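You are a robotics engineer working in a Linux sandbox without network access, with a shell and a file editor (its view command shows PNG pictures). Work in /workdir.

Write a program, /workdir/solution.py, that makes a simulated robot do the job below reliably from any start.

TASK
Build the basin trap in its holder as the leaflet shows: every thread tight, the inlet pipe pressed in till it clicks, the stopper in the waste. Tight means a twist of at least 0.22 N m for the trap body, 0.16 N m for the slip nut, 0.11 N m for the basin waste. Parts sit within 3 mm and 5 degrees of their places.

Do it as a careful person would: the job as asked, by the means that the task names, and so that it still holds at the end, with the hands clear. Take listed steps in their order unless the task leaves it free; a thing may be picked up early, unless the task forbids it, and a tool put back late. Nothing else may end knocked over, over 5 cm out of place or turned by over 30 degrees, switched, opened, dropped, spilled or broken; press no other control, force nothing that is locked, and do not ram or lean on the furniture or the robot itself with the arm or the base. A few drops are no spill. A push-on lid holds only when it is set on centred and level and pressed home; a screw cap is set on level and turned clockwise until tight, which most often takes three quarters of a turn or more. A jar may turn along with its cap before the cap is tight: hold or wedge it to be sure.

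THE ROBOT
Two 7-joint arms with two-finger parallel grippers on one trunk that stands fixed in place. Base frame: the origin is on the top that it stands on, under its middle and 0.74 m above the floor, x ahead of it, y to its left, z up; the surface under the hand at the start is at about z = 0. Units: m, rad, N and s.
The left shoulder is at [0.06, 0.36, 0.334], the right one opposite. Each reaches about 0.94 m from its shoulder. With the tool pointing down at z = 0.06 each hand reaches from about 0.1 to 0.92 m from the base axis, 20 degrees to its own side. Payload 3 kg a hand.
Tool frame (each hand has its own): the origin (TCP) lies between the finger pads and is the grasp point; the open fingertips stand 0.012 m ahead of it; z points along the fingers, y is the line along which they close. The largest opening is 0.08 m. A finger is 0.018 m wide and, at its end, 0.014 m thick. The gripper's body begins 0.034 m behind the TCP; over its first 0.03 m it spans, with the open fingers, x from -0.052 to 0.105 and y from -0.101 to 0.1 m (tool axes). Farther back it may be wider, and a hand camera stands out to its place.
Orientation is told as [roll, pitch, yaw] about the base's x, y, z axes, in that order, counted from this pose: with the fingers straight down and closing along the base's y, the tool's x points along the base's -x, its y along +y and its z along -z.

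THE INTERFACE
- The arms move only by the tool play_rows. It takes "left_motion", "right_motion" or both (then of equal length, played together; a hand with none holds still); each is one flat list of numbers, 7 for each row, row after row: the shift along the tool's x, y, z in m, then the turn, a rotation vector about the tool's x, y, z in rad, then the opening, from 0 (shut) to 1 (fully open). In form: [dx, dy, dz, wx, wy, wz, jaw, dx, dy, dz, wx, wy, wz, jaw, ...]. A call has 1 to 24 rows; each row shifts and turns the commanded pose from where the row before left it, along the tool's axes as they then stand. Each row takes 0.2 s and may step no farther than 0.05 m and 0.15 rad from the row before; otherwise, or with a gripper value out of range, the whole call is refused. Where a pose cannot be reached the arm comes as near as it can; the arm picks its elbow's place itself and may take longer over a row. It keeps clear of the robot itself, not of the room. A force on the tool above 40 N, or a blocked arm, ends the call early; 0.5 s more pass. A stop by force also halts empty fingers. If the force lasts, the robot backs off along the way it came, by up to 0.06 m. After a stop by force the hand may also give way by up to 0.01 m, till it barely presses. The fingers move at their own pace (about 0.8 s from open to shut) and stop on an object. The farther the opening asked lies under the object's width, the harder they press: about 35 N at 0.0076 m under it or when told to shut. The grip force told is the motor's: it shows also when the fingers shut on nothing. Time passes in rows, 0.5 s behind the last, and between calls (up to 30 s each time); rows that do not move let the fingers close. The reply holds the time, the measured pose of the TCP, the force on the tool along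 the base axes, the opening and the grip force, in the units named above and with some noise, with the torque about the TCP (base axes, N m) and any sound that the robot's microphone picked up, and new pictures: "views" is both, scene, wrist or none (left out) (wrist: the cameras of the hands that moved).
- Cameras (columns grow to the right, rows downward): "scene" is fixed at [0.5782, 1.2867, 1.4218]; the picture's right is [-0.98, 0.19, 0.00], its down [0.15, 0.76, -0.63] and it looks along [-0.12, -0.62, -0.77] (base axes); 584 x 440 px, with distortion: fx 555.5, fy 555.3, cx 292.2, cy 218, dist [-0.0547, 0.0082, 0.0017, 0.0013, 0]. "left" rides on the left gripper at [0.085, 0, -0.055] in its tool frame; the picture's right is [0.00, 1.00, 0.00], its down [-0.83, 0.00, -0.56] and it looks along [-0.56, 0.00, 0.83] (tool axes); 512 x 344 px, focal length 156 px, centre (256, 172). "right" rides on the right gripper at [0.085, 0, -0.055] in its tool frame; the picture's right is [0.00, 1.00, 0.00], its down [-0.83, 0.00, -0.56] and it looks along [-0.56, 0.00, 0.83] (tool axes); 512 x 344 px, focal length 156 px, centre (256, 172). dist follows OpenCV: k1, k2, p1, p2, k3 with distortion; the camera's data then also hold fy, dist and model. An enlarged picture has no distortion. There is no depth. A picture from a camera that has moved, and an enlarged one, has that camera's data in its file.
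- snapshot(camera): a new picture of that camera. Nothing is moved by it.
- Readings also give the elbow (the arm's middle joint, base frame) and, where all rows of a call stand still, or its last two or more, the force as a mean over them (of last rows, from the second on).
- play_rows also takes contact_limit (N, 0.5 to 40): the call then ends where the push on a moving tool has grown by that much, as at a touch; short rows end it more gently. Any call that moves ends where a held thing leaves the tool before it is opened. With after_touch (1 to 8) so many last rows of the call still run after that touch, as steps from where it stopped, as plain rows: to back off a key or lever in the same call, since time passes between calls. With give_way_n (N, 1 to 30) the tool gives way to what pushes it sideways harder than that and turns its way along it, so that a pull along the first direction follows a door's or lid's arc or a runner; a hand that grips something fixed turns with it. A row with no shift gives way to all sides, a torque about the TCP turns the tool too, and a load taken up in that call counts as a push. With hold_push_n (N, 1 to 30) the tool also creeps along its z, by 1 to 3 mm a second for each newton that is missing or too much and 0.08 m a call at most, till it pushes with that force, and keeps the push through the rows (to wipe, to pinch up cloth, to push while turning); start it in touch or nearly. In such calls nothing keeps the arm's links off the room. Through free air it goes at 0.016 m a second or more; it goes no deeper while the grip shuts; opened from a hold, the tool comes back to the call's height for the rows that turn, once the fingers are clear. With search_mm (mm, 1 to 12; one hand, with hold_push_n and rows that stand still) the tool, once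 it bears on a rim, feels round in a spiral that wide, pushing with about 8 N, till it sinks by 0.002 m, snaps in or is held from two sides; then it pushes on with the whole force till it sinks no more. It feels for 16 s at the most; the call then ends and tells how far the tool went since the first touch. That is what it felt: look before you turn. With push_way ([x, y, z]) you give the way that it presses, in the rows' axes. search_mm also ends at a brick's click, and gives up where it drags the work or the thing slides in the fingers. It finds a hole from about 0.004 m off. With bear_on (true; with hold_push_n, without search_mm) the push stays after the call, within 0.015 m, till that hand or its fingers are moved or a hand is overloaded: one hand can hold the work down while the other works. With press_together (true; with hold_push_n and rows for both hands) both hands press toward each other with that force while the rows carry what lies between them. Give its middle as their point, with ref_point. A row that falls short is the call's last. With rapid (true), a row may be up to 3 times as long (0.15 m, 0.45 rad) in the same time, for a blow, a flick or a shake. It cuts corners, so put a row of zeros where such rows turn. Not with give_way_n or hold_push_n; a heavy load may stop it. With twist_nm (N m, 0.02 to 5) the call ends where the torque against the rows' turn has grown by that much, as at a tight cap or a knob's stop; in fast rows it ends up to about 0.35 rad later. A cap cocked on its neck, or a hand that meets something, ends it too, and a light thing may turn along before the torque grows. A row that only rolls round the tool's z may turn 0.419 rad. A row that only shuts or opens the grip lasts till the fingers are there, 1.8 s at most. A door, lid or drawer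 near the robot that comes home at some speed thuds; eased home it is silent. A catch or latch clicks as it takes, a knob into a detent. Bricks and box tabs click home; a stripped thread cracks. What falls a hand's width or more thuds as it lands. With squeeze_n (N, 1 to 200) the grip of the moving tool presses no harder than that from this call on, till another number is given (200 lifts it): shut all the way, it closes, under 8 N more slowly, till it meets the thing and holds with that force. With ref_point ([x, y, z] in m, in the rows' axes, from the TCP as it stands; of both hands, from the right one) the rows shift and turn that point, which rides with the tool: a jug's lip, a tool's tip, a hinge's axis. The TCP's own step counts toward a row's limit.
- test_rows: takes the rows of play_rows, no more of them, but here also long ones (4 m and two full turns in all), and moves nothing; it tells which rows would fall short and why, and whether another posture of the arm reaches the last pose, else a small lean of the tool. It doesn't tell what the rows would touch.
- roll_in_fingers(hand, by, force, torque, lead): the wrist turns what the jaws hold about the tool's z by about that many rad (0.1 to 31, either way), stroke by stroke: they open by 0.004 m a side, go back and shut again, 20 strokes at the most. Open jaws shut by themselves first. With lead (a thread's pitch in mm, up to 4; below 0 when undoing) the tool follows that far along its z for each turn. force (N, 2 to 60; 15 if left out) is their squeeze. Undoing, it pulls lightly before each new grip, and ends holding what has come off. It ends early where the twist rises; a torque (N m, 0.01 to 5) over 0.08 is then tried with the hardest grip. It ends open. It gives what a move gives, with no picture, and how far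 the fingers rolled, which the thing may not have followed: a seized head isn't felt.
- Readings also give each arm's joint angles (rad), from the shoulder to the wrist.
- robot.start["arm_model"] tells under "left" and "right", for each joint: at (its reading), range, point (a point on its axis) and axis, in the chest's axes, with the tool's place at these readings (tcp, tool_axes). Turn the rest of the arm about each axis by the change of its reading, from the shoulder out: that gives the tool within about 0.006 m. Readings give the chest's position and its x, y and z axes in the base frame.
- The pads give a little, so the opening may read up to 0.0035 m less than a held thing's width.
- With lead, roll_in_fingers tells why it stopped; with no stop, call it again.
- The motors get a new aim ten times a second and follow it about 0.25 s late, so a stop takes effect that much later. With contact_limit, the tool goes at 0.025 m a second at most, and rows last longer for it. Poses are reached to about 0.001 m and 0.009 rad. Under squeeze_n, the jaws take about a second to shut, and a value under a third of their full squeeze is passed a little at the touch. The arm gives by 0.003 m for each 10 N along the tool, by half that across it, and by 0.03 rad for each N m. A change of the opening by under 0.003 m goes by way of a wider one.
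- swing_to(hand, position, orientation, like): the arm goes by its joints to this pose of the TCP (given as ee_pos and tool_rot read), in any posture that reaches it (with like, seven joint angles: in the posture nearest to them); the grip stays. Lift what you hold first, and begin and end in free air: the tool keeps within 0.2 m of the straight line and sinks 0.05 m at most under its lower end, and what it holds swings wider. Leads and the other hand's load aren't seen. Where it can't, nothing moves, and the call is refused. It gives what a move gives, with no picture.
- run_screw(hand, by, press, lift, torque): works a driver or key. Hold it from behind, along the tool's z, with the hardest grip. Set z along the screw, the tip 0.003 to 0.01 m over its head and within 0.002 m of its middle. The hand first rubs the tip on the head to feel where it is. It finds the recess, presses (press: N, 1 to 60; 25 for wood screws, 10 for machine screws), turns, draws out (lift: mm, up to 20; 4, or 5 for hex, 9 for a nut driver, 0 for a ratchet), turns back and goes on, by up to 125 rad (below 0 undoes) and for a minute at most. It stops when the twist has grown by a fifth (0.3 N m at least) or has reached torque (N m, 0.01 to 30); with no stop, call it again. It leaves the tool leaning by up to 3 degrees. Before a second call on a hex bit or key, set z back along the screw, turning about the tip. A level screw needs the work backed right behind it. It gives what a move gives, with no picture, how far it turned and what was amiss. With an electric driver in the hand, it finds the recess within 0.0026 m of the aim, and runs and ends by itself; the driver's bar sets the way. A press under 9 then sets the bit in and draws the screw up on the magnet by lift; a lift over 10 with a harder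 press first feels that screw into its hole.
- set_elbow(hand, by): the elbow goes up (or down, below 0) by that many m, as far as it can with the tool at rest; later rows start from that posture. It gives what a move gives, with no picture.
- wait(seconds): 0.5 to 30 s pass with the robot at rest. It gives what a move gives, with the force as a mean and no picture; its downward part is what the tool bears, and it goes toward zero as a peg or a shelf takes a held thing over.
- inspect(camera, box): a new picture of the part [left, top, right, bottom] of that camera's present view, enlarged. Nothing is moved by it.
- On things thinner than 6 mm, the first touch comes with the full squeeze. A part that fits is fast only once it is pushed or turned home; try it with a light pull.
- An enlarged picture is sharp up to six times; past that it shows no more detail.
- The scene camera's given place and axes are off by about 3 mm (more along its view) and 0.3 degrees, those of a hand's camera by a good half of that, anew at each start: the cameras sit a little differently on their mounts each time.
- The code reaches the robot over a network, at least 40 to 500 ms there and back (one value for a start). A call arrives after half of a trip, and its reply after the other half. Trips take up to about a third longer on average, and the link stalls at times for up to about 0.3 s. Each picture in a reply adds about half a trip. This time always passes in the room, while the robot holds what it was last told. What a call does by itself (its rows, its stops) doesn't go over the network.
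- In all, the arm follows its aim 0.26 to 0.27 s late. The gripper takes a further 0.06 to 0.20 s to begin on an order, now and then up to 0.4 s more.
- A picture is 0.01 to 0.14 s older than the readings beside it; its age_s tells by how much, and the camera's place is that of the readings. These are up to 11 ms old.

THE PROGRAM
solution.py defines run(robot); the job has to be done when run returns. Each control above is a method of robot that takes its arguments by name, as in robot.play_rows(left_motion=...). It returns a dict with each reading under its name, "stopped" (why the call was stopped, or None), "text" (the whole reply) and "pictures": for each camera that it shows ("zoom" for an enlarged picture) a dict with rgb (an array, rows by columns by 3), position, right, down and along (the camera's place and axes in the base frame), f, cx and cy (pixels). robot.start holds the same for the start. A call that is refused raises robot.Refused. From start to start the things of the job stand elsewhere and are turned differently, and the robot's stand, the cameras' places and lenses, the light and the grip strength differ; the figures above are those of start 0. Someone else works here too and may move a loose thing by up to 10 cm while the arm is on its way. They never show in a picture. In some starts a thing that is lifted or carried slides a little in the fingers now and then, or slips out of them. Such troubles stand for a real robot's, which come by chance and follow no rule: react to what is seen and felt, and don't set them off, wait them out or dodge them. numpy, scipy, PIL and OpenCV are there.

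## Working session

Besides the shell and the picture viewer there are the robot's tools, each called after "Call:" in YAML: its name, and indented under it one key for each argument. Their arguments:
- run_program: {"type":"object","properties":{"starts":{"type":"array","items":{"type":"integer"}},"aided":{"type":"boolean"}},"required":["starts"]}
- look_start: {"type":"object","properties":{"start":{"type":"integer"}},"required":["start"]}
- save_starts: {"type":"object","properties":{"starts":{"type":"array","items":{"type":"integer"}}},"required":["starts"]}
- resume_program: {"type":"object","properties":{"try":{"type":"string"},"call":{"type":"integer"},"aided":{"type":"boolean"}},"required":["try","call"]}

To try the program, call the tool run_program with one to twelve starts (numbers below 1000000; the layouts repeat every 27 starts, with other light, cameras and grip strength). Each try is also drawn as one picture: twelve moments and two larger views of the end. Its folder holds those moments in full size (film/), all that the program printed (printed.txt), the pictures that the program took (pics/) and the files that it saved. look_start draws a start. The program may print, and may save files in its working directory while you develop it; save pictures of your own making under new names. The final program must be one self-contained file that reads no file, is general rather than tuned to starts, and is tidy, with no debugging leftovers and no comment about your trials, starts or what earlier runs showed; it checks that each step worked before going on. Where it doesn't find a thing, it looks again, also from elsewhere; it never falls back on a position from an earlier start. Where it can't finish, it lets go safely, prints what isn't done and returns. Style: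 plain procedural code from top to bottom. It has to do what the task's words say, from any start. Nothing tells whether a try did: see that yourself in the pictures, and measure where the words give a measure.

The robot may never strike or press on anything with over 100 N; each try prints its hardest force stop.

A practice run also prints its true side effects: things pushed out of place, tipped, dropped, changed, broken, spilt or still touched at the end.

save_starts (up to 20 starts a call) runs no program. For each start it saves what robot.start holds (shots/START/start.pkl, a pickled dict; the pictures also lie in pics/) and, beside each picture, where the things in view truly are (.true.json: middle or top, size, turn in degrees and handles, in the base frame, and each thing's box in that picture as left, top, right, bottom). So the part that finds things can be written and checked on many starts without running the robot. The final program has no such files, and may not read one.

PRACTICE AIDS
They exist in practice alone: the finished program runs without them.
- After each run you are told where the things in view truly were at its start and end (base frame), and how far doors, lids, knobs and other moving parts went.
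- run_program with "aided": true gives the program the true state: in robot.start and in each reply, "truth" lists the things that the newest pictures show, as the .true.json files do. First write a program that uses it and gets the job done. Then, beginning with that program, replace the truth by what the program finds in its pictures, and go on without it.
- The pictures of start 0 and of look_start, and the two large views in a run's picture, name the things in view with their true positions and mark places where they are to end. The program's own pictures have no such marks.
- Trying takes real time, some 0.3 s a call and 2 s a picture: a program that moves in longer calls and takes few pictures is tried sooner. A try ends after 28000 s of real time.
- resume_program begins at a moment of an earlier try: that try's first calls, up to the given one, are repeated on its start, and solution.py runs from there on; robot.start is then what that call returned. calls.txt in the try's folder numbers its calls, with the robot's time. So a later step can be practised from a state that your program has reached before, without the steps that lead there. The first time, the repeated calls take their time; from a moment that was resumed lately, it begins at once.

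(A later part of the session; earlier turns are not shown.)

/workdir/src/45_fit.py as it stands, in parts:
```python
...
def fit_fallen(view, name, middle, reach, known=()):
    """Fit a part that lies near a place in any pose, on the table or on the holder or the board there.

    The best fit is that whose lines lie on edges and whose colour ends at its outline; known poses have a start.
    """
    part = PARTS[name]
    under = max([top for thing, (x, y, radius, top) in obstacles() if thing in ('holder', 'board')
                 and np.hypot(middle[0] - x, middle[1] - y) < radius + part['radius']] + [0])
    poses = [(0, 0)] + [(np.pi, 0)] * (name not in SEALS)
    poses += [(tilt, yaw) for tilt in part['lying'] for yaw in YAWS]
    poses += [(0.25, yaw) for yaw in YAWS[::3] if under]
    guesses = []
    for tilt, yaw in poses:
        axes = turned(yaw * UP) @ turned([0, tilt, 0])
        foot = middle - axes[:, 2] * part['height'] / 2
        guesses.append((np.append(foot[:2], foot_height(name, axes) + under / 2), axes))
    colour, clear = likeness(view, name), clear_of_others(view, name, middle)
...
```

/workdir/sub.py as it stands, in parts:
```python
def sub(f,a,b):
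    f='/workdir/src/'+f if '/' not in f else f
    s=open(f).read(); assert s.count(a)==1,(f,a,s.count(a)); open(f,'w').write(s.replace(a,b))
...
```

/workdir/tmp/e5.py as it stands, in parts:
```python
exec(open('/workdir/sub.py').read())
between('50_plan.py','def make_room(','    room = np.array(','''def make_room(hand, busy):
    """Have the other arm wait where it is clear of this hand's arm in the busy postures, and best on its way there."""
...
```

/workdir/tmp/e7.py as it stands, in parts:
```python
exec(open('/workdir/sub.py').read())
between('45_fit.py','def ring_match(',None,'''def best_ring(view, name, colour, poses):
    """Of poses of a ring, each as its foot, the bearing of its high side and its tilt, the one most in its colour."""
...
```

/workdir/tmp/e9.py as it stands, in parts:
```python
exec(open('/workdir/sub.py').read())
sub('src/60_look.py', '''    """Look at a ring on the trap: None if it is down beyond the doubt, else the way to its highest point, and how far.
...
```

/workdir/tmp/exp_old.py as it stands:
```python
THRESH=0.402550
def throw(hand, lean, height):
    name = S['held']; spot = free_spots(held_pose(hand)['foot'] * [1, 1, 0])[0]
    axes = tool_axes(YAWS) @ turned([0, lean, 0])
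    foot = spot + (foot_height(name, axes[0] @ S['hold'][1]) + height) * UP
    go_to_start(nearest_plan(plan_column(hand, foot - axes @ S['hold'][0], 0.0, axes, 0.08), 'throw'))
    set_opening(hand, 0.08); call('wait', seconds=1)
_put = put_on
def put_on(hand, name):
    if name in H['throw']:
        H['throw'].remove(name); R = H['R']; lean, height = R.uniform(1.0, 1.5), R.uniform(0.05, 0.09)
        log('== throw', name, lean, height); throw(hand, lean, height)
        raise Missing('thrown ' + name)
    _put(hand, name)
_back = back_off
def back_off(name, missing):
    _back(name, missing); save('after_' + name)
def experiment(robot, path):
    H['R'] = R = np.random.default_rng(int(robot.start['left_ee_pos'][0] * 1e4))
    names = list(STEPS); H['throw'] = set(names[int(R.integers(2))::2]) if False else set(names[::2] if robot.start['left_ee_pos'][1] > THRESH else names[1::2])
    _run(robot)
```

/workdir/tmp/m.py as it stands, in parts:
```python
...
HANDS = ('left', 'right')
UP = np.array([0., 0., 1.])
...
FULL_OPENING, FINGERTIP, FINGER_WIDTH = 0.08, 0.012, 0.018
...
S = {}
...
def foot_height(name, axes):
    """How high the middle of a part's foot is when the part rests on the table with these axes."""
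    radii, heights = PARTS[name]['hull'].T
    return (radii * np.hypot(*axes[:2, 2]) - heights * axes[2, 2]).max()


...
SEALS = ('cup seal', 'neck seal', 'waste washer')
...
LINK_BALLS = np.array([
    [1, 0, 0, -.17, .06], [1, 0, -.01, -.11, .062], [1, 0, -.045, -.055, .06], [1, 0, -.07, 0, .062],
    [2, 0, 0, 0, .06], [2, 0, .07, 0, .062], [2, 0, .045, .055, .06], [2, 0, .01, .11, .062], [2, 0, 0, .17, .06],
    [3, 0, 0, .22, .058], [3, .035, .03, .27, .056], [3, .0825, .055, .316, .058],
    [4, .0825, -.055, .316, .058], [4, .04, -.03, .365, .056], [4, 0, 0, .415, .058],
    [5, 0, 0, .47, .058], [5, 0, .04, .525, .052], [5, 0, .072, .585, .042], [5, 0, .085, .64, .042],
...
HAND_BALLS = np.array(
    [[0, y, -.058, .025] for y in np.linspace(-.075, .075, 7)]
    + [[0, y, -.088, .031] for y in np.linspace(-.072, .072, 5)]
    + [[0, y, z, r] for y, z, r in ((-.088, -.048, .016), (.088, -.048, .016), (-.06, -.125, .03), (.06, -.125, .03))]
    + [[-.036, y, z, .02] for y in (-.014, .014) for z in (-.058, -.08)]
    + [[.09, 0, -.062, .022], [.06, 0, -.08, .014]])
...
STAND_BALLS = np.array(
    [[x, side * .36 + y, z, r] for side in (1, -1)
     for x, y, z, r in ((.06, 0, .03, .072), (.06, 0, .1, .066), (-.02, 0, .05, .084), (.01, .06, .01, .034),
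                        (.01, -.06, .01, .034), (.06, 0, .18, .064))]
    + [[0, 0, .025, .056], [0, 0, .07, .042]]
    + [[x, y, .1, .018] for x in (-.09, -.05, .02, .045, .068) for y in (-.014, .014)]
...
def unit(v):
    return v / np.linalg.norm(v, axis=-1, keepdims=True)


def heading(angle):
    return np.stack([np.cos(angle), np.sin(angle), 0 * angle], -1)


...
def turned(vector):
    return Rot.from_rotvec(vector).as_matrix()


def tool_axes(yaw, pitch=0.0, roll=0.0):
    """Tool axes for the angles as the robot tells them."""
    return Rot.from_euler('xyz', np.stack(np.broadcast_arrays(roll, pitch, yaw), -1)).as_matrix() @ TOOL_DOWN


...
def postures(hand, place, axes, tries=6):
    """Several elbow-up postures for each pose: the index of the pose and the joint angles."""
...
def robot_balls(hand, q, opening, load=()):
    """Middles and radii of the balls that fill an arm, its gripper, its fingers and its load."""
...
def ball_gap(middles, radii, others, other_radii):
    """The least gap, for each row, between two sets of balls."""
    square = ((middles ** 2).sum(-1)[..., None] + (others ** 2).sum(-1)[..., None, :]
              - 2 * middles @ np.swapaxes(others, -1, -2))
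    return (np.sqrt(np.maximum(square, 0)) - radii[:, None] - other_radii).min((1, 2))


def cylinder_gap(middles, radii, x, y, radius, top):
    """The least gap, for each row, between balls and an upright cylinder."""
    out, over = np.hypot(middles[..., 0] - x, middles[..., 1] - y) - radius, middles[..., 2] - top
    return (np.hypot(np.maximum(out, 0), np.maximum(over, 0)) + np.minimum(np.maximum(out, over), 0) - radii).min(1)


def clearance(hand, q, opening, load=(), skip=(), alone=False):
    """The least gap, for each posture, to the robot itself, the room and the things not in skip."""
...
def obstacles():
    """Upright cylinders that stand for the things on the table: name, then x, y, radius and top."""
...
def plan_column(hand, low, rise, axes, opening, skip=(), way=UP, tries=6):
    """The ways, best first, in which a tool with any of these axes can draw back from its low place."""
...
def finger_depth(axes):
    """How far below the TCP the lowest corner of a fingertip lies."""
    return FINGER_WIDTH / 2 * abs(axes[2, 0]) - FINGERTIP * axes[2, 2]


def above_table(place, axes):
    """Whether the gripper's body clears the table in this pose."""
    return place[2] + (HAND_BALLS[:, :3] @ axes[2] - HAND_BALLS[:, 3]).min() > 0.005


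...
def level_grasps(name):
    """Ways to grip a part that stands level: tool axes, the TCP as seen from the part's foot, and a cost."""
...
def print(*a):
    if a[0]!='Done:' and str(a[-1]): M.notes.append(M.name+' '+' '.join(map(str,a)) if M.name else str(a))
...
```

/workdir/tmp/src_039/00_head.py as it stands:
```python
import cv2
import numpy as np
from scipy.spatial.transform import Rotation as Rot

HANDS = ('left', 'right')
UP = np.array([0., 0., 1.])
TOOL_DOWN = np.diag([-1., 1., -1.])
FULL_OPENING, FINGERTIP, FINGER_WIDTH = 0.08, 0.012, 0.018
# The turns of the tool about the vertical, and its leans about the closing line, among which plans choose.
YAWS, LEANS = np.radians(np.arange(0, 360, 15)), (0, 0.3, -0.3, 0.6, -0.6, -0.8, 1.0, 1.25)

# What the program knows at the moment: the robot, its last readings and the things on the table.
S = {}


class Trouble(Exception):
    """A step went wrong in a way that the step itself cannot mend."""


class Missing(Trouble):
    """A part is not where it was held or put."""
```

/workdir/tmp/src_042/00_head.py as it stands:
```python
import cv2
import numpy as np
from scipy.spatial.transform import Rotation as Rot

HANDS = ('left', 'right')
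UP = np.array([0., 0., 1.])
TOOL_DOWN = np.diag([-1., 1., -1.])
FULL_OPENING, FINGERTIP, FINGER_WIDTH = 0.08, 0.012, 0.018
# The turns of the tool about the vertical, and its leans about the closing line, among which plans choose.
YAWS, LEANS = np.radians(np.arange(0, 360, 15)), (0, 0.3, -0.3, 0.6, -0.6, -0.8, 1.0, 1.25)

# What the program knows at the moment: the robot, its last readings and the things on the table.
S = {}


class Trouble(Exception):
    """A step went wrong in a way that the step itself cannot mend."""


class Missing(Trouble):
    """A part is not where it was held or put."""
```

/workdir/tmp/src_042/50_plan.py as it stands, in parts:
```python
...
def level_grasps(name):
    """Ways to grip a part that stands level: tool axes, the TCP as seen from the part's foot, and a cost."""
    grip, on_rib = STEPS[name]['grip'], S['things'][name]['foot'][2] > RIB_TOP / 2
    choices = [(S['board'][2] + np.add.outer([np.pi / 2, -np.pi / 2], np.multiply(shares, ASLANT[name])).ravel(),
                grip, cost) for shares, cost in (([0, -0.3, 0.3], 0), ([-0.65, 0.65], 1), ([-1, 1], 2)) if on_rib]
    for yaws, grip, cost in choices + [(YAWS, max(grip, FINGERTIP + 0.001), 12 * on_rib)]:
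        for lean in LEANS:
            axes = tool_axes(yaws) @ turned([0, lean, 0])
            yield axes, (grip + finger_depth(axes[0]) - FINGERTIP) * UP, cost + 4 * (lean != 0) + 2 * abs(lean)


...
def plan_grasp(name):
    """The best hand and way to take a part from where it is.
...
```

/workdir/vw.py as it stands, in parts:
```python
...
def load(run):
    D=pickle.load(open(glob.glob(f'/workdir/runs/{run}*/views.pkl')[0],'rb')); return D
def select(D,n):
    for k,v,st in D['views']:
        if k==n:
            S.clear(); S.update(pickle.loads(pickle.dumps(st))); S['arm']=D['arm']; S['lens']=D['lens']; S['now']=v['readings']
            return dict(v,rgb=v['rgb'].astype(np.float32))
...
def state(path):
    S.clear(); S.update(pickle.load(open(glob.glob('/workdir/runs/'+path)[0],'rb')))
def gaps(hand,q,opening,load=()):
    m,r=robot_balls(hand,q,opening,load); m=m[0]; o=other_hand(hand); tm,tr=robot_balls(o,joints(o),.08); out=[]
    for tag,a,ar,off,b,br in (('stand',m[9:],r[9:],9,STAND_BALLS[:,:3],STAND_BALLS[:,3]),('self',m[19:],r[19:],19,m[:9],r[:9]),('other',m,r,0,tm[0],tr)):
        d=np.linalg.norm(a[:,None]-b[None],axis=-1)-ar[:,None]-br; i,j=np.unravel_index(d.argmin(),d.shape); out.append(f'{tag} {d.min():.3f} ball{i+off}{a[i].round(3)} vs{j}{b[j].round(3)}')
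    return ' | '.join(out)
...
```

```bash
cd /workdir && cat > tmp/d45.py <<'EOF'
import sys; sys.argv=['x']
exec(open('/workdir/vw.py').read().split("if __name__")[0])
D=load('045_start41'); v=select(D,461); now=S['now']
state('045_start41/state_*_build_in_waste_stopper.pkl'); S['now']=now
name='waste stopper'; thing=S['things'][name]; thing['foot']=np.array([0.0975,0.029,0]); S['barred']=[]
for axes,offset,cost in sorted(level_grasps(name),key=lambda c:c[2]):
    print('lean %.2f'%np.arctan2(axes[0,2,0],-axes[0,2,2]),'above',above_table(thing['foot']+offset,axes[0]))
    for hand in HANDS:
        idx,q=postures(hand,thing['foot']+offset,axes,12)
        if not len(q): print('  ',hand,'no IK'); continue
        g=clearance(hand,q,0.038,skip=[name],alone=True); b=np.argsort(-g)[:2]
        n=len(plan_column(hand,thing['foot']+offset,foot_height(name,-thing['axes'])+0.05-offset[2],axes,0.038,[name],unit(UP-axes[:,:,2]),6))
        print('  ',hand,len(q),'plans',n,'best gap',g[b].round(4),'yaw',idx[b]*15,gaps(hand,q[b[0]],0.038)[:70])
        m,r=robot_balls(hand,q[b[0]],0.038)
        print('      ',{k:round(float(cylinder_gap(m[:,9:],r[9:],*c)[0]),3) for k,c in obstacles() if cylinder_gap(m[:,9:],r[9:],*c)[0]<0.02},'floor %.4f'%(m[0,9:len(LINK_BALLS)+len(HAND_BALLS),2]-r[9:len(LINK_BALLS)+len(HAND_BALLS)]).min())
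EOF
python3 tmp/d45.py; python3 vw.py 045_start41 461,498,504,522 2 1.0
```

```text
lean 0.00 above True
   left 280 plans 0 best gap [-0.0247 -0.0247] yaw [45 45] stand -0.020 ball47[ 0.055 -0.013  0.107] vs20[ 0.045 -0.014  0.1  ] |
       {'waste stopper': -0.007} floor 0.0590
   right 274 plans 0 best gap [-0.0247 -0.0247] yaw [45 45] stand -0.020 ball47[ 0.055 -0.013  0.107] vs20[ 0.045 -0.014  0.1  ] |
       {'waste stopper': -0.007} floor 0.0590
lean 0.30 above True
   left 248 plans 0 best gap [-0.0102 -0.0102] yaw [345 345] stand -0.005 ball27[ 0.101 -0.024  0.085] vs22[ 0.068 -0.014  0.1  ] |
       {'basin waste': 0.012, 'waste stopper': -0.007} floor 0.0539
   right 269 plans 0 best gap [-0.0102 -0.0102] yaw [345 345] stand -0.005 ball27[ 0.101 -0.024  0.085] vs22[ 0.068 -0.014  0.1  ] |
       {'waste stopper': -0.007} floor 0.0539
lean -0.30 above True
   left 268 plans 0 best gap [-0.0224 -0.0224] yaw [210 210] stand -0.017 ball42[0.076 0.032 0.095] vs23[0.068 0.014 0.1  ] | self 
       {'waste stopper': -0.007} floor 0.0398
   right 282 plans 0 best gap [-0.0224 -0.0224] yaw [210 210] stand -0.017 ball42[0.076 0.032 0.095] vs23[0.068 0.014 0.1  ] | self 
       {'waste stopper': -0.007} floor 0.0398
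lean 0.60 above True
   left 244 plans 0 best gap [-0.0034 -0.0034] yaw [345 345] stand 0.002 ball46[0.06  0.039 0.132] vs23[0.068 0.014 0.1  ] | self 0
       {'waste stopper': -0.007} floor 0.0375
   right 240 plans 0 best gap [-0.0034 -0.0034] yaw [345 345] stand 0.002 ball46[0.06  0.039 0.132] vs23[0.068 0.014 0.1  ] | self 0
       {'waste stopper': -0.007} floor 0.0375
lean -0.60 above True
   left 234 plans 0 best gap [-0.0082 -0.0082] yaw [225 225] stand -0.003 ball42[0.09  0.041 0.098] vs23[0.068 0.014 0.1  ] | self 
       {'holder': 0.011, 'outlet': 0.014, 'basin waste': 0.018, 'waste stopper': -0.007} floor 0.0083
   right 243 plans 0 best gap [-0.0082 -0.0082] yaw [225 225] stand -0.003 ball42[0.09  0.041 0.098] vs23[0.068 0.014 0.1  ] | self 
       {'holder': 0.011, 'outlet': 0.014, 'basin waste': 0.018, 'waste stopper': -0.007} floor 0.0083
lean -0.80 above False
   left 219 plans 0 best gap [-0.0371 -0.0371] yaw [150 210] stand -0.001 ball44[0.105 0.009 0.096] vs23[0.068 0.014 0.1  ] | self 
       {'outlet': -0.006, 'waste stopper': -0.007} floor -0.0135
   right 195 plans 0 best gap [-0.0371 -0.0371] yaw [180 165] stand 0.008 ball44[0.114 0.015 0.096] vs23[0.068 0.014 0.1  ] | self 0
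       {'holder': -0.013, 'slip nut': -0.002, 'trap body': 0.003, 'outlet': -0.011, 'neck seal': 0.005, 'waste washer': -0.009, 'basin waste': -0.03, 'waste stopper': -0.007, 'dip pipe': 0.001, 'inlet pipe': -0.019} floor -0.0135
lean 1.00 above True
   left 246 plans 0 best gap [-0.001 -0.001] yaw [315 315] stand 0.011 ball46[0.1   0.026 0.138] vs23[0.068 0.014 0.1  ] | self 0
       {'outlet': -0.001, 'waste stopper': -0.007} floor 0.0101
   right 234 plans 0 best gap [0.0031 0.0031] yaw [75 75] stand 0.012 ball46[0.098 0.032 0.138] vs23[0.068 0.014 0.1  ] | self 0
       {'outlet': 0.016, 'waste stopper': -0.007} floor 0.0101
lean 1.25 above False
   left 258 plans 0 best gap [-0.0271 -0.0271] yaw [315 315] stand 0.013 ball50[0.079 0.012 0.027] vs12[0.    0.    0.025] | self 0
       {'holder': 0.012, 'outlet': -0.004, 'waste stopper': -0.007} floor -0.0086
   right 244 plans 0 best gap [-0.0271 -0.0271] yaw [300  60] stand 0.000 ball38[ 0.044 -0.054  0.042] vs12[0.    0.    0.025] | sel
       {'holder': 0.017, 'outlet': 0.016, 'waste stopper': -0.007} floor -0.0086
```

View /workdir/tmp/a.png

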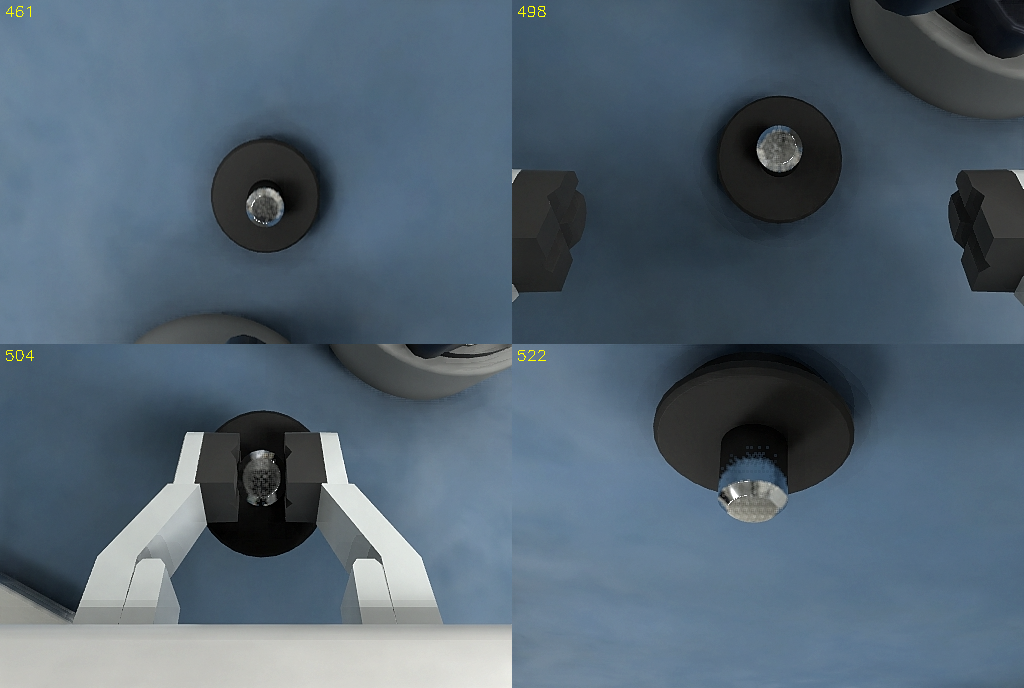

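```bash
cd /workdir && cat > tmp/d46.py <<'EOF'
import sys; sys.argv=['x']
exec(open('/workdir/vw.py').read().split("if __name__")[0])
D=load('045_start41'); v=select(D,461); now=S['now']
state('045_start41/state_*_build_in_waste_stopper.pkl'); S['now']=now; S['barred']=[]
def hand_gap(place,axes,opening,skip):
    fingers = [[0, side * (opening / 2 + y), z, r] for side in (1, -1) for y, z, r in ((.006, .001, .011), (.012, -.02, .014))]
    local=np.vstack([HAND_BALLS,fingers]); m=np.einsum('nij,bj->nbi',axes,local[:,:3])+place[:,None]; r=local[:,3]
    g=[ball_gap(m,r,STAND_BALLS[:,:3],STAND_BALLS[:,3])-0.005, 2*((m[:,:len(HAND_BALLS),2]-r[:len(HAND_BALLS)]).min(1)-0.005)]
    g+=[cylinder_gap(m,r,*c) for n,c in obstacles() if n not in skip]
    return np.min(g,0)
name='waste stopper'
for foot in ([0.0975,0.029,0],[0.1,0,0],[0.085,0.055,0]):
    foot=np.array(foot); yaws=np.radians(np.arange(0,360,5)); print(foot)
    for lean in np.arange(-0.7,1.21,0.1):
        axes=tool_axes(yaws)@turned([0,lean,0]); low=foot+(0.027+finger_depth(axes[0])-FINGERTIP)*UP; out='%5.2f'%lean
        for tag,way in (('mid',unit(UP-axes[:,:,2])),('back',-axes[:,:,2]),('flat',unit(-axes[:,:,2]*[1,1,0.4]+1e-6)),('out',unit(unit(foot)+0.6*UP)+0*axes[:,:,2])):
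            g=np.min([hand_gap(low+d*way,axes,0.038,[name]) for d in (0,.025,.05)],0); out+='  %s %5.1f@%3d n%2d'%(tag,g.max()*1000,g.argmax()*5,(g>0).sum())
        print(out)
EOF
python3 tmp/d46.py
python3 - <<'EOF'
import json,glob,numpy as np
for n in range(27):
    d={}
    for f in glob.glob(f'/workdir/shots/{n}/pics/*.true.json'):
        for o in json.load(open(f))['things']: d[o['name']]=o['centre']
    if d: print(n,[(k,np.round(v[:2],3).tolist()) for k,v in d.items() if np.hypot(*v[:2])<0.14],end='; ')
EOF
```

```text
[0.0975 0.029  0.    ]
-0.70  mid -15.2@140 n 0  back -15.2@140 n 0  flat -15.2@140 n 0  out -15.2@210 n 0
-0.60  mid  -4.6@205 n 0  back  -4.6@205 n 0  flat  -4.9@210 n 0  out  -5.9@215 n 0
-0.50  mid -10.9@205 n 0  back -10.9@205 n 0  flat -10.9@205 n 0  out -11.2@210 n 0
-0.40  mid -16.9@205 n 0  back -16.9@205 n 0  flat -16.9@205 n 0  out -16.9@205 n 0
-0.30  mid -22.0@205 n 0  back -22.0@205 n 0  flat -22.0@205 n 0  out -22.0@205 n 0
-0.20  mid -23.7@270 n 0  back -23.7@270 n 0  flat -23.7@270 n 0  out -23.7@270 n 0
-0.10  mid -22.5@265 n 0  back -22.5@265 n 0  flat -22.5@265 n 0  out -22.5@265 n 0
-0.00  mid -22.5@ 70 n 0  back -22.5@ 70 n 0  flat -22.5@ 70 n 0  out -22.5@ 70 n 0
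 0.10  mid -17.6@ 75 n 0  back -17.6@ 75 n 0  flat -17.6@ 75 n 0  out -17.6@ 75 n 0
 0.20  mid -12.3@ 75 n 0  back -12.3@ 75 n 0  flat -12.3@ 75 n 0  out -12.3@ 75 n 0
 0.30  mid -10.2@345 n 0  back -10.2@345 n 0  flat -10.2@345 n 0  out -10.2@345 n 0
 0.40  mid  -7.6@345 n 0  back  -7.6@345 n 0  flat  -7.6@345 n 0  out  -7.6@345 n 0
 0.50  mid  -2.9@340 n 0  back  -2.9@340 n 0  flat  -2.9@340 n 0  out  -2.9@340 n 0
 0.60  mid  -1.1@335 n 0  back  -1.1@335 n 0  flat  -3.5@345 n 0  out  -6.9@345 n 0
 0.70  mid   1.6@ 85 n 3  back   1.6@ 85 n 2  flat   1.6@ 85 n 2  out  -8.4@ 90 n 0
 0.80  mid   1.9@ 85 n 3  back   1.9@ 85 n 3  flat   1.9@ 85 n 3  out  -6.0@ 90 n 0
 0.90  mid   3.8@ 85 n 9  back   3.8@ 85 n 5  flat   3.8@ 85 n 5  out  -3.7@ 90 n 0
 1.00  mid   7.4@ 70 n 5  back   7.4@ 70 n 7  flat   7.4@ 70 n 7  out  -1.6@ 90 n 0
 1.10  mid  -4.6@ 70 n 0  back  -4.6@ 70 n 0  flat  -4.6@ 70 n 0  out  -4.6@ 90 n 0
 1.20  mid -19.6@ 10 n 0  back -19.6@ 55 n 0  flat -19.6@ 55 n 0  out -19.6@ 90 n 0
[0.1 0.  0. ]
-0.70  mid -15.2@140 n 0  back -15.2@140 n 0  flat -15.2@140 n 0  out -15.2@140 n 0
-0.60  mid  -7.9@180 n 0  back  -7.9@180 n 0  flat  -7.9@180 n 0  out  -7.9@180 n 0
-0.50  mid -14.7@180 n 0  back -14.7@180 n 0  flat -14.7@180 n 0  out -14.7@180 n 0
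-0.40  mid -21.4@180 n 0  back -21.4@180 n 0  flat -21.4@180 n 0  out -21.4@180 n 0
-0.30  mid -25.5@140 n 0  back -25.5@140 n 0  flat -25.5@140 n 0  out -25.5@140 n 0
-0.20  mid -26.7@210 n 0  back -26.7@210 n 0  flat -26.7@210 n 0  out -26.7@210 n 0
-0.10  mid -25.9@155 n 0  back -25.9@155 n 0  flat -25.9@155 n 0  out -25.9@155 n 0
-0.00  mid -24.8@ 25 n 0  back -24.8@ 25 n 0  flat -24.8@ 25 n 0  out -24.8@ 25 n 0
 0.10  mid -19.8@ 30 n 0  back -19.8@ 30 n 0  flat -19.8@ 30 n 0  out -19.8@ 30 n 0
 0.20  mid -15.1@ 35 n 0  back -15.1@ 35 n 0  flat -15.1@ 35 n 0  out -15.1@ 35 n 0
 0.30  mid -11.8@ 40 n 0  back -11.8@ 40 n 0  flat -11.8@ 40 n 0  out -11.8@ 40 n 0
 0.40  mid  -8.7@ 45 n 0  back  -8.7@ 45 n 0  flat  -8.7@ 45 n 0  out  -8.7@ 45 n 0
 0.50  mid  -7.7@ 55 n 0  back  -7.3@ 55 n 0  flat  -7.3@ 55 n 0  out  -7.3@ 55 n 0
 0.60  mid  -6.3@ 60 n 0  back  -5.3@ 60 n 0  flat  -5.3@300 n 0  out  -5.3@ 60 n 0
 0.70  mid  -4.0@ 60 n 0  back  -2.7@ 65 n 0  flat  -2.7@295 n 0  out  -2.7@295 n 0
 0.80  mid  -0.9@ 65 n 0  back   0.7@290 n 1  flat   0.7@290 n 1  out   0.7@290 n 1
 0.90  mid   3.3@300 n13  back   3.7@295 n 7  flat   3.7@295 n 7  out   3.7@295 n 2
 1.00  mid   7.8@315 n11  back   7.8@315 n 7  flat   7.8@315 n 7  out   5.7@295 n 3
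 1.10  mid  -4.6@ 20 n 0  back  -4.6@ 70 n 0  flat  -4.6@ 70 n 0  out  -4.6@290 n 0
 1.20  mid -19.6@ 10 n 0  back -19.6@ 65 n 0  flat -19.6@ 65 n 0  out -19.6@ 25 n 0
[0.085 0.055 0.   ]
-0.70  mid -15.2@160 n 0  back -15.2@160 n 0  flat -15.2@160 n 0  out -15.2@200 n 0
-0.60  mid   5.9@245 n10  back   5.9@245 n10  flat   5.9@245 n10  out   4.8@255 n 6
-0.50  mid  -0.6@245 n 0  back  -0.6@245 n 0  flat  -0.6@245 n 0  out  -0.6@245 n 0
-0.40  mid  -7.0@245 n 0  back  -7.0@245 n 0  flat  -7.0@245 n 0  out  -7.0@245 n 0
-0.30  mid -12.9@245 n 0  back -12.9@245 n 0  flat -12.9@245 n 0  out -12.9@245 n 0
-0.20  mid -16.4@180 n 0  back -16.4@180 n 0  flat -16.4@180 n 0  out -16.4@180 n 0
-0.10  mid -17.9@190 n 0  back -17.9@190 n 0  flat -17.9@190 n 0  out -17.9@190 n 0
-0.00  mid -16.5@ 90 n 0  back -16.5@ 90 n 0  flat -16.5@ 90 n 0  out -16.5@ 90 n 0
 0.10  mid -16.9@ 95 n 0  back -16.9@ 95 n 0  flat -16.9@ 95 n 0  out -16.9@ 95 n 0
 0.20  mid -13.1@  5 n 0  back -13.1@  5 n 0  flat -13.1@  5 n 0  out -13.1@  5 n 0
 0.30  mid  -6.8@  5 n 0  back  -6.8@  5 n 0  flat  -6.8@  5 n 0  out  -6.8@  5 n 0
 0.40  mid  -2.6@  5 n 0  back  -2.6@  5 n 0  flat  -2.6@  5 n 0  out  -2.6@  5 n 0
 0.50  mid   1.7@  5 n 2  back   1.7@  5 n 2  flat   1.7@  5 n 2  out   1.7@  5 n 2
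 0.60  mid   6.8@  0 n 4  back   6.8@  0 n 4  flat   3.8@  0 n 4  out   6.8@  0 n 4
 0.70  mid  10.1@  0 n 8  back  10.3@  0 n 8  flat   3.3@ 15 n 1  out   8.5@  5 n 7
 0.80  mid  10.6@  0 n24  back   6.5@ 15 n17  flat   3.5@100 n11  out   6.2@350 n15
 0.90  mid  12.1@  0 n20  back   8.9@ 90 n12  flat   8.9@ 90 n12  out   8.9@ 90 n11
 1.00  mid  10.2@  0 n15  back  10.2@ 55 n12  flat  10.2@ 60 n12  out  10.2@ 75 n 9
 1.10  mid  -4.6@ 70 n 0  back  -4.6@ 70 n 0  flat  -4.6@ 70 n 0  out  -4.6@ 70 n 0
 1.20  mid -19.6@  0 n 0  back -19.6@  0 n 0  flat -19.6@ 40 n 0  out -19.6@ 45 n 0
0 [('inlet pipe', [0.059, 0.113]), ('basin waste', [0.064, -0.092])]; 1 []; 2 []; 3 []; 4 []; 5 []; 6 [('basin waste', [0.107, 0.078])]; 7 [('inlet pipe', [0.077, 0.086])]; 8 []; 9 []; 10 []; 11 []; 12 [('dip pipe', [0.061, -0.123])]; 13 []; 14 []; 15 []; 16 []; 17 [('basin waste', [0.063, 0.092])]; 18 []; 19 [('basin waste', [0.112, 0.06])]; 
```

```bash
cd /workdir && python3 - <<'EOF'
exec(open('/workdir/sub.py').read())
sub('00_head.py', '(0, 0.3, -0.3, 0.6, -0.6, -0.8, 1.0, 1.25)', '(0, 0.3, -0.3, 0.6, -0.6, -0.8, 0.85, 1.0, 1.25)')
sub('45_fit.py', '''[(np.pi, 0)] * (name not in SEALS)''', '''[(np.pi, 0)] * (name not in (*SEALS, 'waste stopper'))''')
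sub('50_plan.py', '''    for yaws, grip, cost in choices + [(YAWS, max(grip, FINGERTIP + 0.001), 12 * on_rib)]:
''', '''    choices += [(YAWS + between * YAWS[1], max(grip, FINGERTIP + 0.001), 12 * on_rib + 9 * abs(between))
                for between in (0, -1 / 3, 1 / 3)]
    for yaws, grip, cost in choices:
''')
EOF
cat > tmp/d47.py <<'EOF'
import sys,time; names=sys.argv[1].split(','); sys.argv=['x']
exec(open('/workdir/vw.py').read().split("if __name__")[0])
D=load('045_start41'); v=select(D,461); now=S['now']
state('045_start41/state_*_build_in_waste_stopper.pkl'); S['now']=now; S['barred']=[]; base=pickle.dumps(S['things']); built=list(S['built'])
for name in names:
    out=name+': '
    S['built']=built[:built.index(name)] if name in built else built
    for foot in [np.array([0.0975,0.029,0]),np.array([0.1015,0.029,0])]+[0.103*heading(np.radians(a)) for a in (-90,-60,-30,0,60,90)]:
        S['things']={k:t for k,t in pickle.loads(base).items() if k in S['built']}; S['things'][name]=dict(foot=foot,axes=np.eye(3)); t=time.time()
        try: p=plan_grasp(name); out+='%s%.0f/L%.2f(%.0fs) '%(p['hand'][0],p['cost'],np.arctan2(p['axes'][2,0],-p['axes'][2,2]),time.time()-t)
        except Trouble: out+='FAIL(%.0fs) '%(time.time()-t)
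    print(out,flush=True)
EOF
(OMP_NUM_THREADS=1 timeout 550 python3 tmp/d47.py "waste stopper,slip nut,trap cup" > tmp/o1.txt 2>&1 & OMP_NUM_THREADS=1 timeout 550 python3 tmp/d47.py "basin waste,inlet pipe,dip pipe" > tmp/o2.txt 2>&1; wait); cat tmp/o1.txt tmp/o2.txt
```

```text
waste stopper: r14/L0.85(14s) r12/L0.85(14s) l9/L0.60(13s) l9/L0.85(11s) r10/L0.85(14s) l10/L1.00(14s) r8/L0.85(11s) r9/L0.60(13s) 
slip nut: FAIL(9s) FAIL(9s) l10/L0.60(9s) l9/L0.60(9s) r11/L0.85(10s) FAIL(10s) r9/L0.60(10s) r10/L0.60(10s) 
trap cup: r10/L1.00(16s) r9/L1.00(15s) l10/L-0.60(14s) l8/L-0.60(10s) l9/L1.00(16s) r9/L1.00(15s) r8/L-0.60(9s) r10/L0.60(14s) 
basin waste: l14/L0.60(14s) l12/L0.60(15s) l10/L-0.60(14s) l8/L-0.60(9s) l9/L1.00(14s) l11/L0.85(13s) r8/L-0.60(8s) r10/L0.60(13s) 
inlet pipe: r12/L0.60(14s) l11/L0.60(14s) l10/L-0.60(14s) l8/L-0.60(8s) l9/L1.00(14s) l11/L1.00(14s) r8/L-0.60(8s) r9/L0.60(13s) 
dip pipe: l3/L0.00(1s) l3/L0.00(1s) l8/L-0.60(9s) l8/L-0.60(9s) r3/L0.00(1s) r3/L0.00(4s) r7/L0.00(7s) r8/L-0.60(9s) 
```

```bash
cd /workdir && for d in runs/03[789]_* runs/041_* runs/045_*; do [ -f $d/log.txt ] && echo "$d $(grep -m1 furniture $d/log.txt | cut -c19-50) | $(grep 'turn trap body' $d/log.txt | tail -3 | sed 's/.*yaw=//' | tr '\n' ';')"; done; awk '/== put_on .* trap body/{f=1} /Done: trap body/{f=0} f' runs/045_start29/log.txt | grep -vE "swing_to|wait" | cut -c1-200
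```

```text
runs/037_start15 [0.3433 0.0491 1.5745] [0.1503 0 | -79.4 true -80.0;-80.2 true -81.0;-86.6 true -88.0;
runs/037_start17 [0.2736 0.076  0.7874] [0.3086 0 | -126.0 true -125.0;-124.3 true -124.0;-153.2 true -153.0;
runs/037_start6 [0.3408 0.1522 1.5702] [0.2982 0 | -79.4 true -80.0;-79.8 true -81.0;-90.9 true -92.0;
runs/037_start7 [0.3461 0.1488 0.8023] [0.3322 0 | -122.9 true -125.0;-125.3 true -126.0;-136.1 true -135.0;
runs/038_start1 [ 0.3403 -0.051   1.5711] [0.256 | 130.9 true 124.0;
runs/038_start2 [0.3122 0.1145 0.7882] [0.3913 0 | -121.9 true -121.0;
runs/039_start1 [ 0.3404 -0.0507  1.5716] [0.256 | -78.4 true -78.0;-78.2 true -78.0;-91.1 true -90.0;
runs/039_start2 [0.3123 0.1146 0.7903] [0.3917 0 | -122.7 true -121.0;
runs/041_start29 [0.311  0.115  0.7834] [0.3913 0 | -123.5 true -123.0;-122.7 true -122.0;-127.1 true -127.0;
runs/041_start32 [0.3455 0.1511 0.7874] [0.3412 0 | -122.9 true -122.0;-123.0 true -122.0;-132.1 true -132.0;
runs/041_start35 [0.3447 0.1478 0.7797] [0.3216 0 | -123.6 true -123.0;-124.1 true -123.0;-132.2 true -132.0;
runs/041_start37 [0.3465 0.15   0.7769] [0.4809 0 | -123.1 true -122.0;-123.8 true -122.0;-131.7 true -132.0;
runs/045_start29 [0.3111 0.1154 0.7851] [0.3912 0 | -123.4 true -123.0;-122.5 true -122.0;-127.4 true -127.0;
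runs/045_start38 [0.3405 0.049  1.5746] [0.2226 0 | -78.0 true -77.0;-77.9 true -77.0;-86.1 true -87.0;
runs/045_start40 [0.3471 0.1497 0.7832] [0.4955 0 | -123.2 true -124.0;-123.4 true -124.0;-130.6 true -130.0;
runs/045_start41 [0.2762 0.0781 0.7853] [0.3078 0 | -122.6 true -124.0;-122.7 true -124.0;-132.3 true -132.0;
== put_on left trap body
130 t=-1.0 inspect l {'box': [145, 116, 369, 266]}  pic#28   
   fit trap body q=0.54 foot [0.6929 0.2963 0.0562] moved [0.4 0.7 0.6] tilt=0.004 err_mm=[ 0.1 -0.4  0.2] 
   turn trap body q=0.76 yaw=-120.9 true -120.0
134 t=-1.0 inspect l {'box': [162, 129, 355, 259]}  pic#29   
   fit trap body q=0.62 foot [0.3099 0.1127 0.0978] moved [-0.1 -0.2  0.1] tilt=0.009 err_mm=[0.5 0.4 0.8] 
   turn trap body q=0.77 yaw=-123.4 true -123.0
   fit hair catcher q=0.00 foot [0.3128 0.1132 0.0239] moved [0. 0. 0.] tilt=0.002 err_mm=[-0.2 -0.8  0.9] 
135 t=225.5 play_rows l  x1 d=[-27.5   1.7  -3.1] w=-0.01 jaw=0.000 -> [0.3362 0.1054 0.1765] op=0.0382 F=[0.0, 1.0, -0.4]   
136 t=-1.0 inspect l {'box': [139, 99, 377, 259]}  pic#30   
   fit trap body q=0.63 foot [0.3359 0.1058 0.1008] moved [-0.  -0.2 -0.3] tilt=0.010 err_mm=[-0.3  0.4  0.8] 
   turn trap body q=0.77 yaw=-122.5 true -122.0
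   fit hair catcher q=0.74 foot [0.3128 0.1136 0.0239] moved [ 0.   0.3 -0. ] tilt=0.003 err_mm=[-0.2 -0.4  0.9] 
137 t=230.5 play_rows l {'contact_limit': 6} x1 d=[24.6  1.  16. ] w=0.01 jaw=0.000 -> [0.3104 0.1154 0.1584] op=0.0382 F=[0.6, 0.3, 0.2]   
138 t=231.5 play_rows l {'contact_limit': 6} x1 d=[-3.  -1.1  4.8] w=-0.00 jaw=0.000 -> [0.3146 0.113  0.154 ] op=0.0382 F=[0.5, -0.1, -0.2]   
139 t=232.6 play_rows l  x2 d=[ 1.1 -0.1  0.2] w=0.00 jaw=0.000 -> [0.3132 0.1134 0.155 ] op=0.0382 F=[-0.3, -0.4, -0.9]   
140 t=233.7 play_rows l  x2 d=[ 0.2 -0.   0.8] w=0.00 jaw=0.000 -> [0.3134 0.1132 0.1545] op=0.0382 F=[0.3, -0.4, -1.1]   
141 t=235.4 play_rows l {'contact_limit': 5} x4 d=[ 0.1  0.1 17. ] w=0.00 jaw=0.000 -> [0.3143 0.1125 0.142 ] op=0.0382 F=[0.0, 0.0, -0.6] STOP stopped in row 4 (left hand): the force on the tool chan
142 t=237.3 play_rows l {'hold_push_n': 4} x6 d=[0. 0. 0.] w=0.00 jaw=0.000 -> [0.3142 0.1122 0.1352] op=0.0382 F=[-1.9, 1.1, 6.6]   
== secure left trap body
143 t=244.4 roll_in_fingers l {'by': 1.5, 'force': 25, 'torque': 0.31, 'lead': 2.4}  -> [0.3121 0.111  0.1323] op=0.0587 F=[-0.6, 0.0, 0.4]   rolled 1.501
   TEXT fingers rolled: 1.501 | strokes: 2
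144 t=245.6 play_rows l  x2 d=[1.5 1.9 0. ] w=-0.24 jaw=0.059 -> [0.3139 0.112  0.1324] op=0.0587 F=[0.6, -0.4, -0.3]   
145 t=276.1 roll_in_fingers l {'by': 6.283, 'force': 25, 'torque': 0.31, 'lead': 2.4}  -> [0.3121 0.1131 0.1297] op=0.0603 F=[0.0, -0.4, 0.7]   rolled 6.283
   TEXT fingers rolled: 6.283 | strokes: 4
146 t=277.0 play_rows l  x1 d=[-0.9  2.1  0. ] w=-0.04 jaw=0.060 -> [0.3149 0.1124 0.1299] op=0.0603 F=[0.1, 0.2, 0.6]   
147 t=305.6 roll_in_fingers l {'by': 6.283, 'force': 25, 'torque': 0.31, 'lead': 2.4}  -> [0.3124 0.1124 0.1279] op=0.0603 F=[0.6, 0.0, 0.1] STOP the twist at the wrist rose to the torque asked for  r
   TEXT fingers rolled: 5.009 | strokes: 4 | stopped: the twist at the wrist rose to the torque asked for
148 t=306.6 play_rows l  x1 d=[1.6 0.8 0. ] w=-0.00 jaw=0.060 -> [0.3144 0.1122 0.1281] op=0.0603 F=[-0.5, 0.5, 0.9]   
149 t=307.7 play_rows l  x2 d=[0. 0. 0.] w=0.00 jaw=0.064 -> [0.3143 0.1122 0.128 ] op=0.0635 F=[0.2, 0.3, 0.1]   
150 t=308.8 play_rows l  x2 d=[  0.    0.2 -45.5] w=0.00 jaw=0.064 -> [0.3143 0.1123 0.1759] op=0.0635 F=[0.4, -1.0, -0.3]   
151 t=-1.0 inspect l {'box': [157, 94, 358, 229]}  pic#31   
   fit trap body q=0.82 foot [0.3122 0.1127 0.0556] moved [-0.1 -0.2 -0.9] tilt=0.002 err_mm=[ 1.  -0.   1.6] 
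   turn trap body q=0.74 yaw=-127.4 true -127.0
   on_trap trap body 0.0016574878199906622
```

View /workdir/start0/pics/000_scene.png

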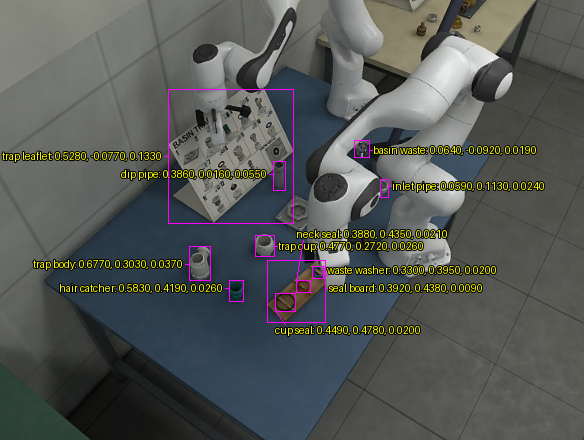

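```bash
cd /workdir; grep -n "torque asked\|torque grew" runs/045_*/log.txt | grep -v TEXT | cut -c1-60,120-330 | head -16; grep -l "twist_nm" ex*.py tmp/exp_old.py
```

```text
runs/045_start29/log.txt:212:147 t=305.6 roll_in_fingers l {[0.3124 0.1124 0.1279] op=0.0603 F=[0.6, 0.0, 0.1] STOP the twist at the wrist rose to the torque asked for  rolled 5.009
runs/045_start29/log.txt:333:233 t=526.0 roll_in_fingers r {[0.3113 0.1127 0.1322] op=0.0734 F=[0.3, 0.7, -0.9] STOP the twist at the wrist rose to the torque asked for  rolled 6.632
runs/045_start29/log.txt:524:380 t=850.7 play_rows r {'twist1143 0.2108] op=0.0575 F=[-0.3, -0.2, -0.4] STOP stopped in row 19 (right hand): the torque grew by the amount asked; the commanded pose is now the measured one  
runs/045_start38/log.txt:262:184 t=446.7 roll_in_fingers l {[0.34   0.0496 0.13  ] op=0.0594 F=[0.1, -0.3, 1.2] STOP the twist at the wrist rose to the torque asked for  rolled 4.852
runs/045_start38/log.txt:381:270 t=694.4 roll_in_fingers l {[0.3407 0.0509 0.1309] op=0.0743 F=[0.3, -0.1, 0.3] STOP the twist at the wrist rose to the torque asked for  rolled 5.76
runs/045_start38/log.txt:558:411 t=1063.6 play_rows r {'twis.0497 0.2118] op=0.0575 F=[0.4, 0.1, 0.4] STOP stopped in row 10 (right hand): the torque grew by the amount asked; the commanded pose is now the measured one  
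runs/045_start40/log.txt:246:180 t=355.2 roll_in_fingers r {[0.3462 0.1486 0.1284] op=0.0605 F=[-0.1, -0.8, 0.2] STOP the twist at the wrist rose to the torque asked for  rolled 5.184
runs/045_start40/log.txt:367:267 t=572.2 roll_in_fingers l {[0.3463 0.1492 0.1325] op=0.0744 F=[0.2, -1.4, -0.1] STOP the twist at the wrist rose to the torque asked for  rolled 5.934
runs/045_start40/log.txt:555:419 t=930.0 play_rows r {'twist1494 0.2108] op=0.0562 F=[1.2, 1.2, 0.4] STOP stopped in row 4 (right hand): the torque grew by the amount asked; the commanded pose is now the measured one  
runs/045_start41/log.txt:234:168 t=347.8 roll_in_fingers r {[0.2759 0.0776 0.1278] op=0.0606 F=[0.5, -0.6, -0.2] STOP the twist at the wrist rose to the torque asked for  rolled 5.027
runs/045_start41/log.txt:374:274 t=609.3 roll_in_fingers r {[0.2752 0.0779 0.1319] op=0.0758 F=[0.1, 0.0, 0.0] STOP the twist at the wrist rose to the torque asked for  rolled 5.829
runs/045_start41/log.txt:589:444 t=999.4 play_rows r {'twist0803 0.2117] op=0.0558 F=[1.4, -0.5, 0.3] STOP stopped in row 8 (right hand): the torque grew by the amount asked; the commanded pose is now the measured one  
```

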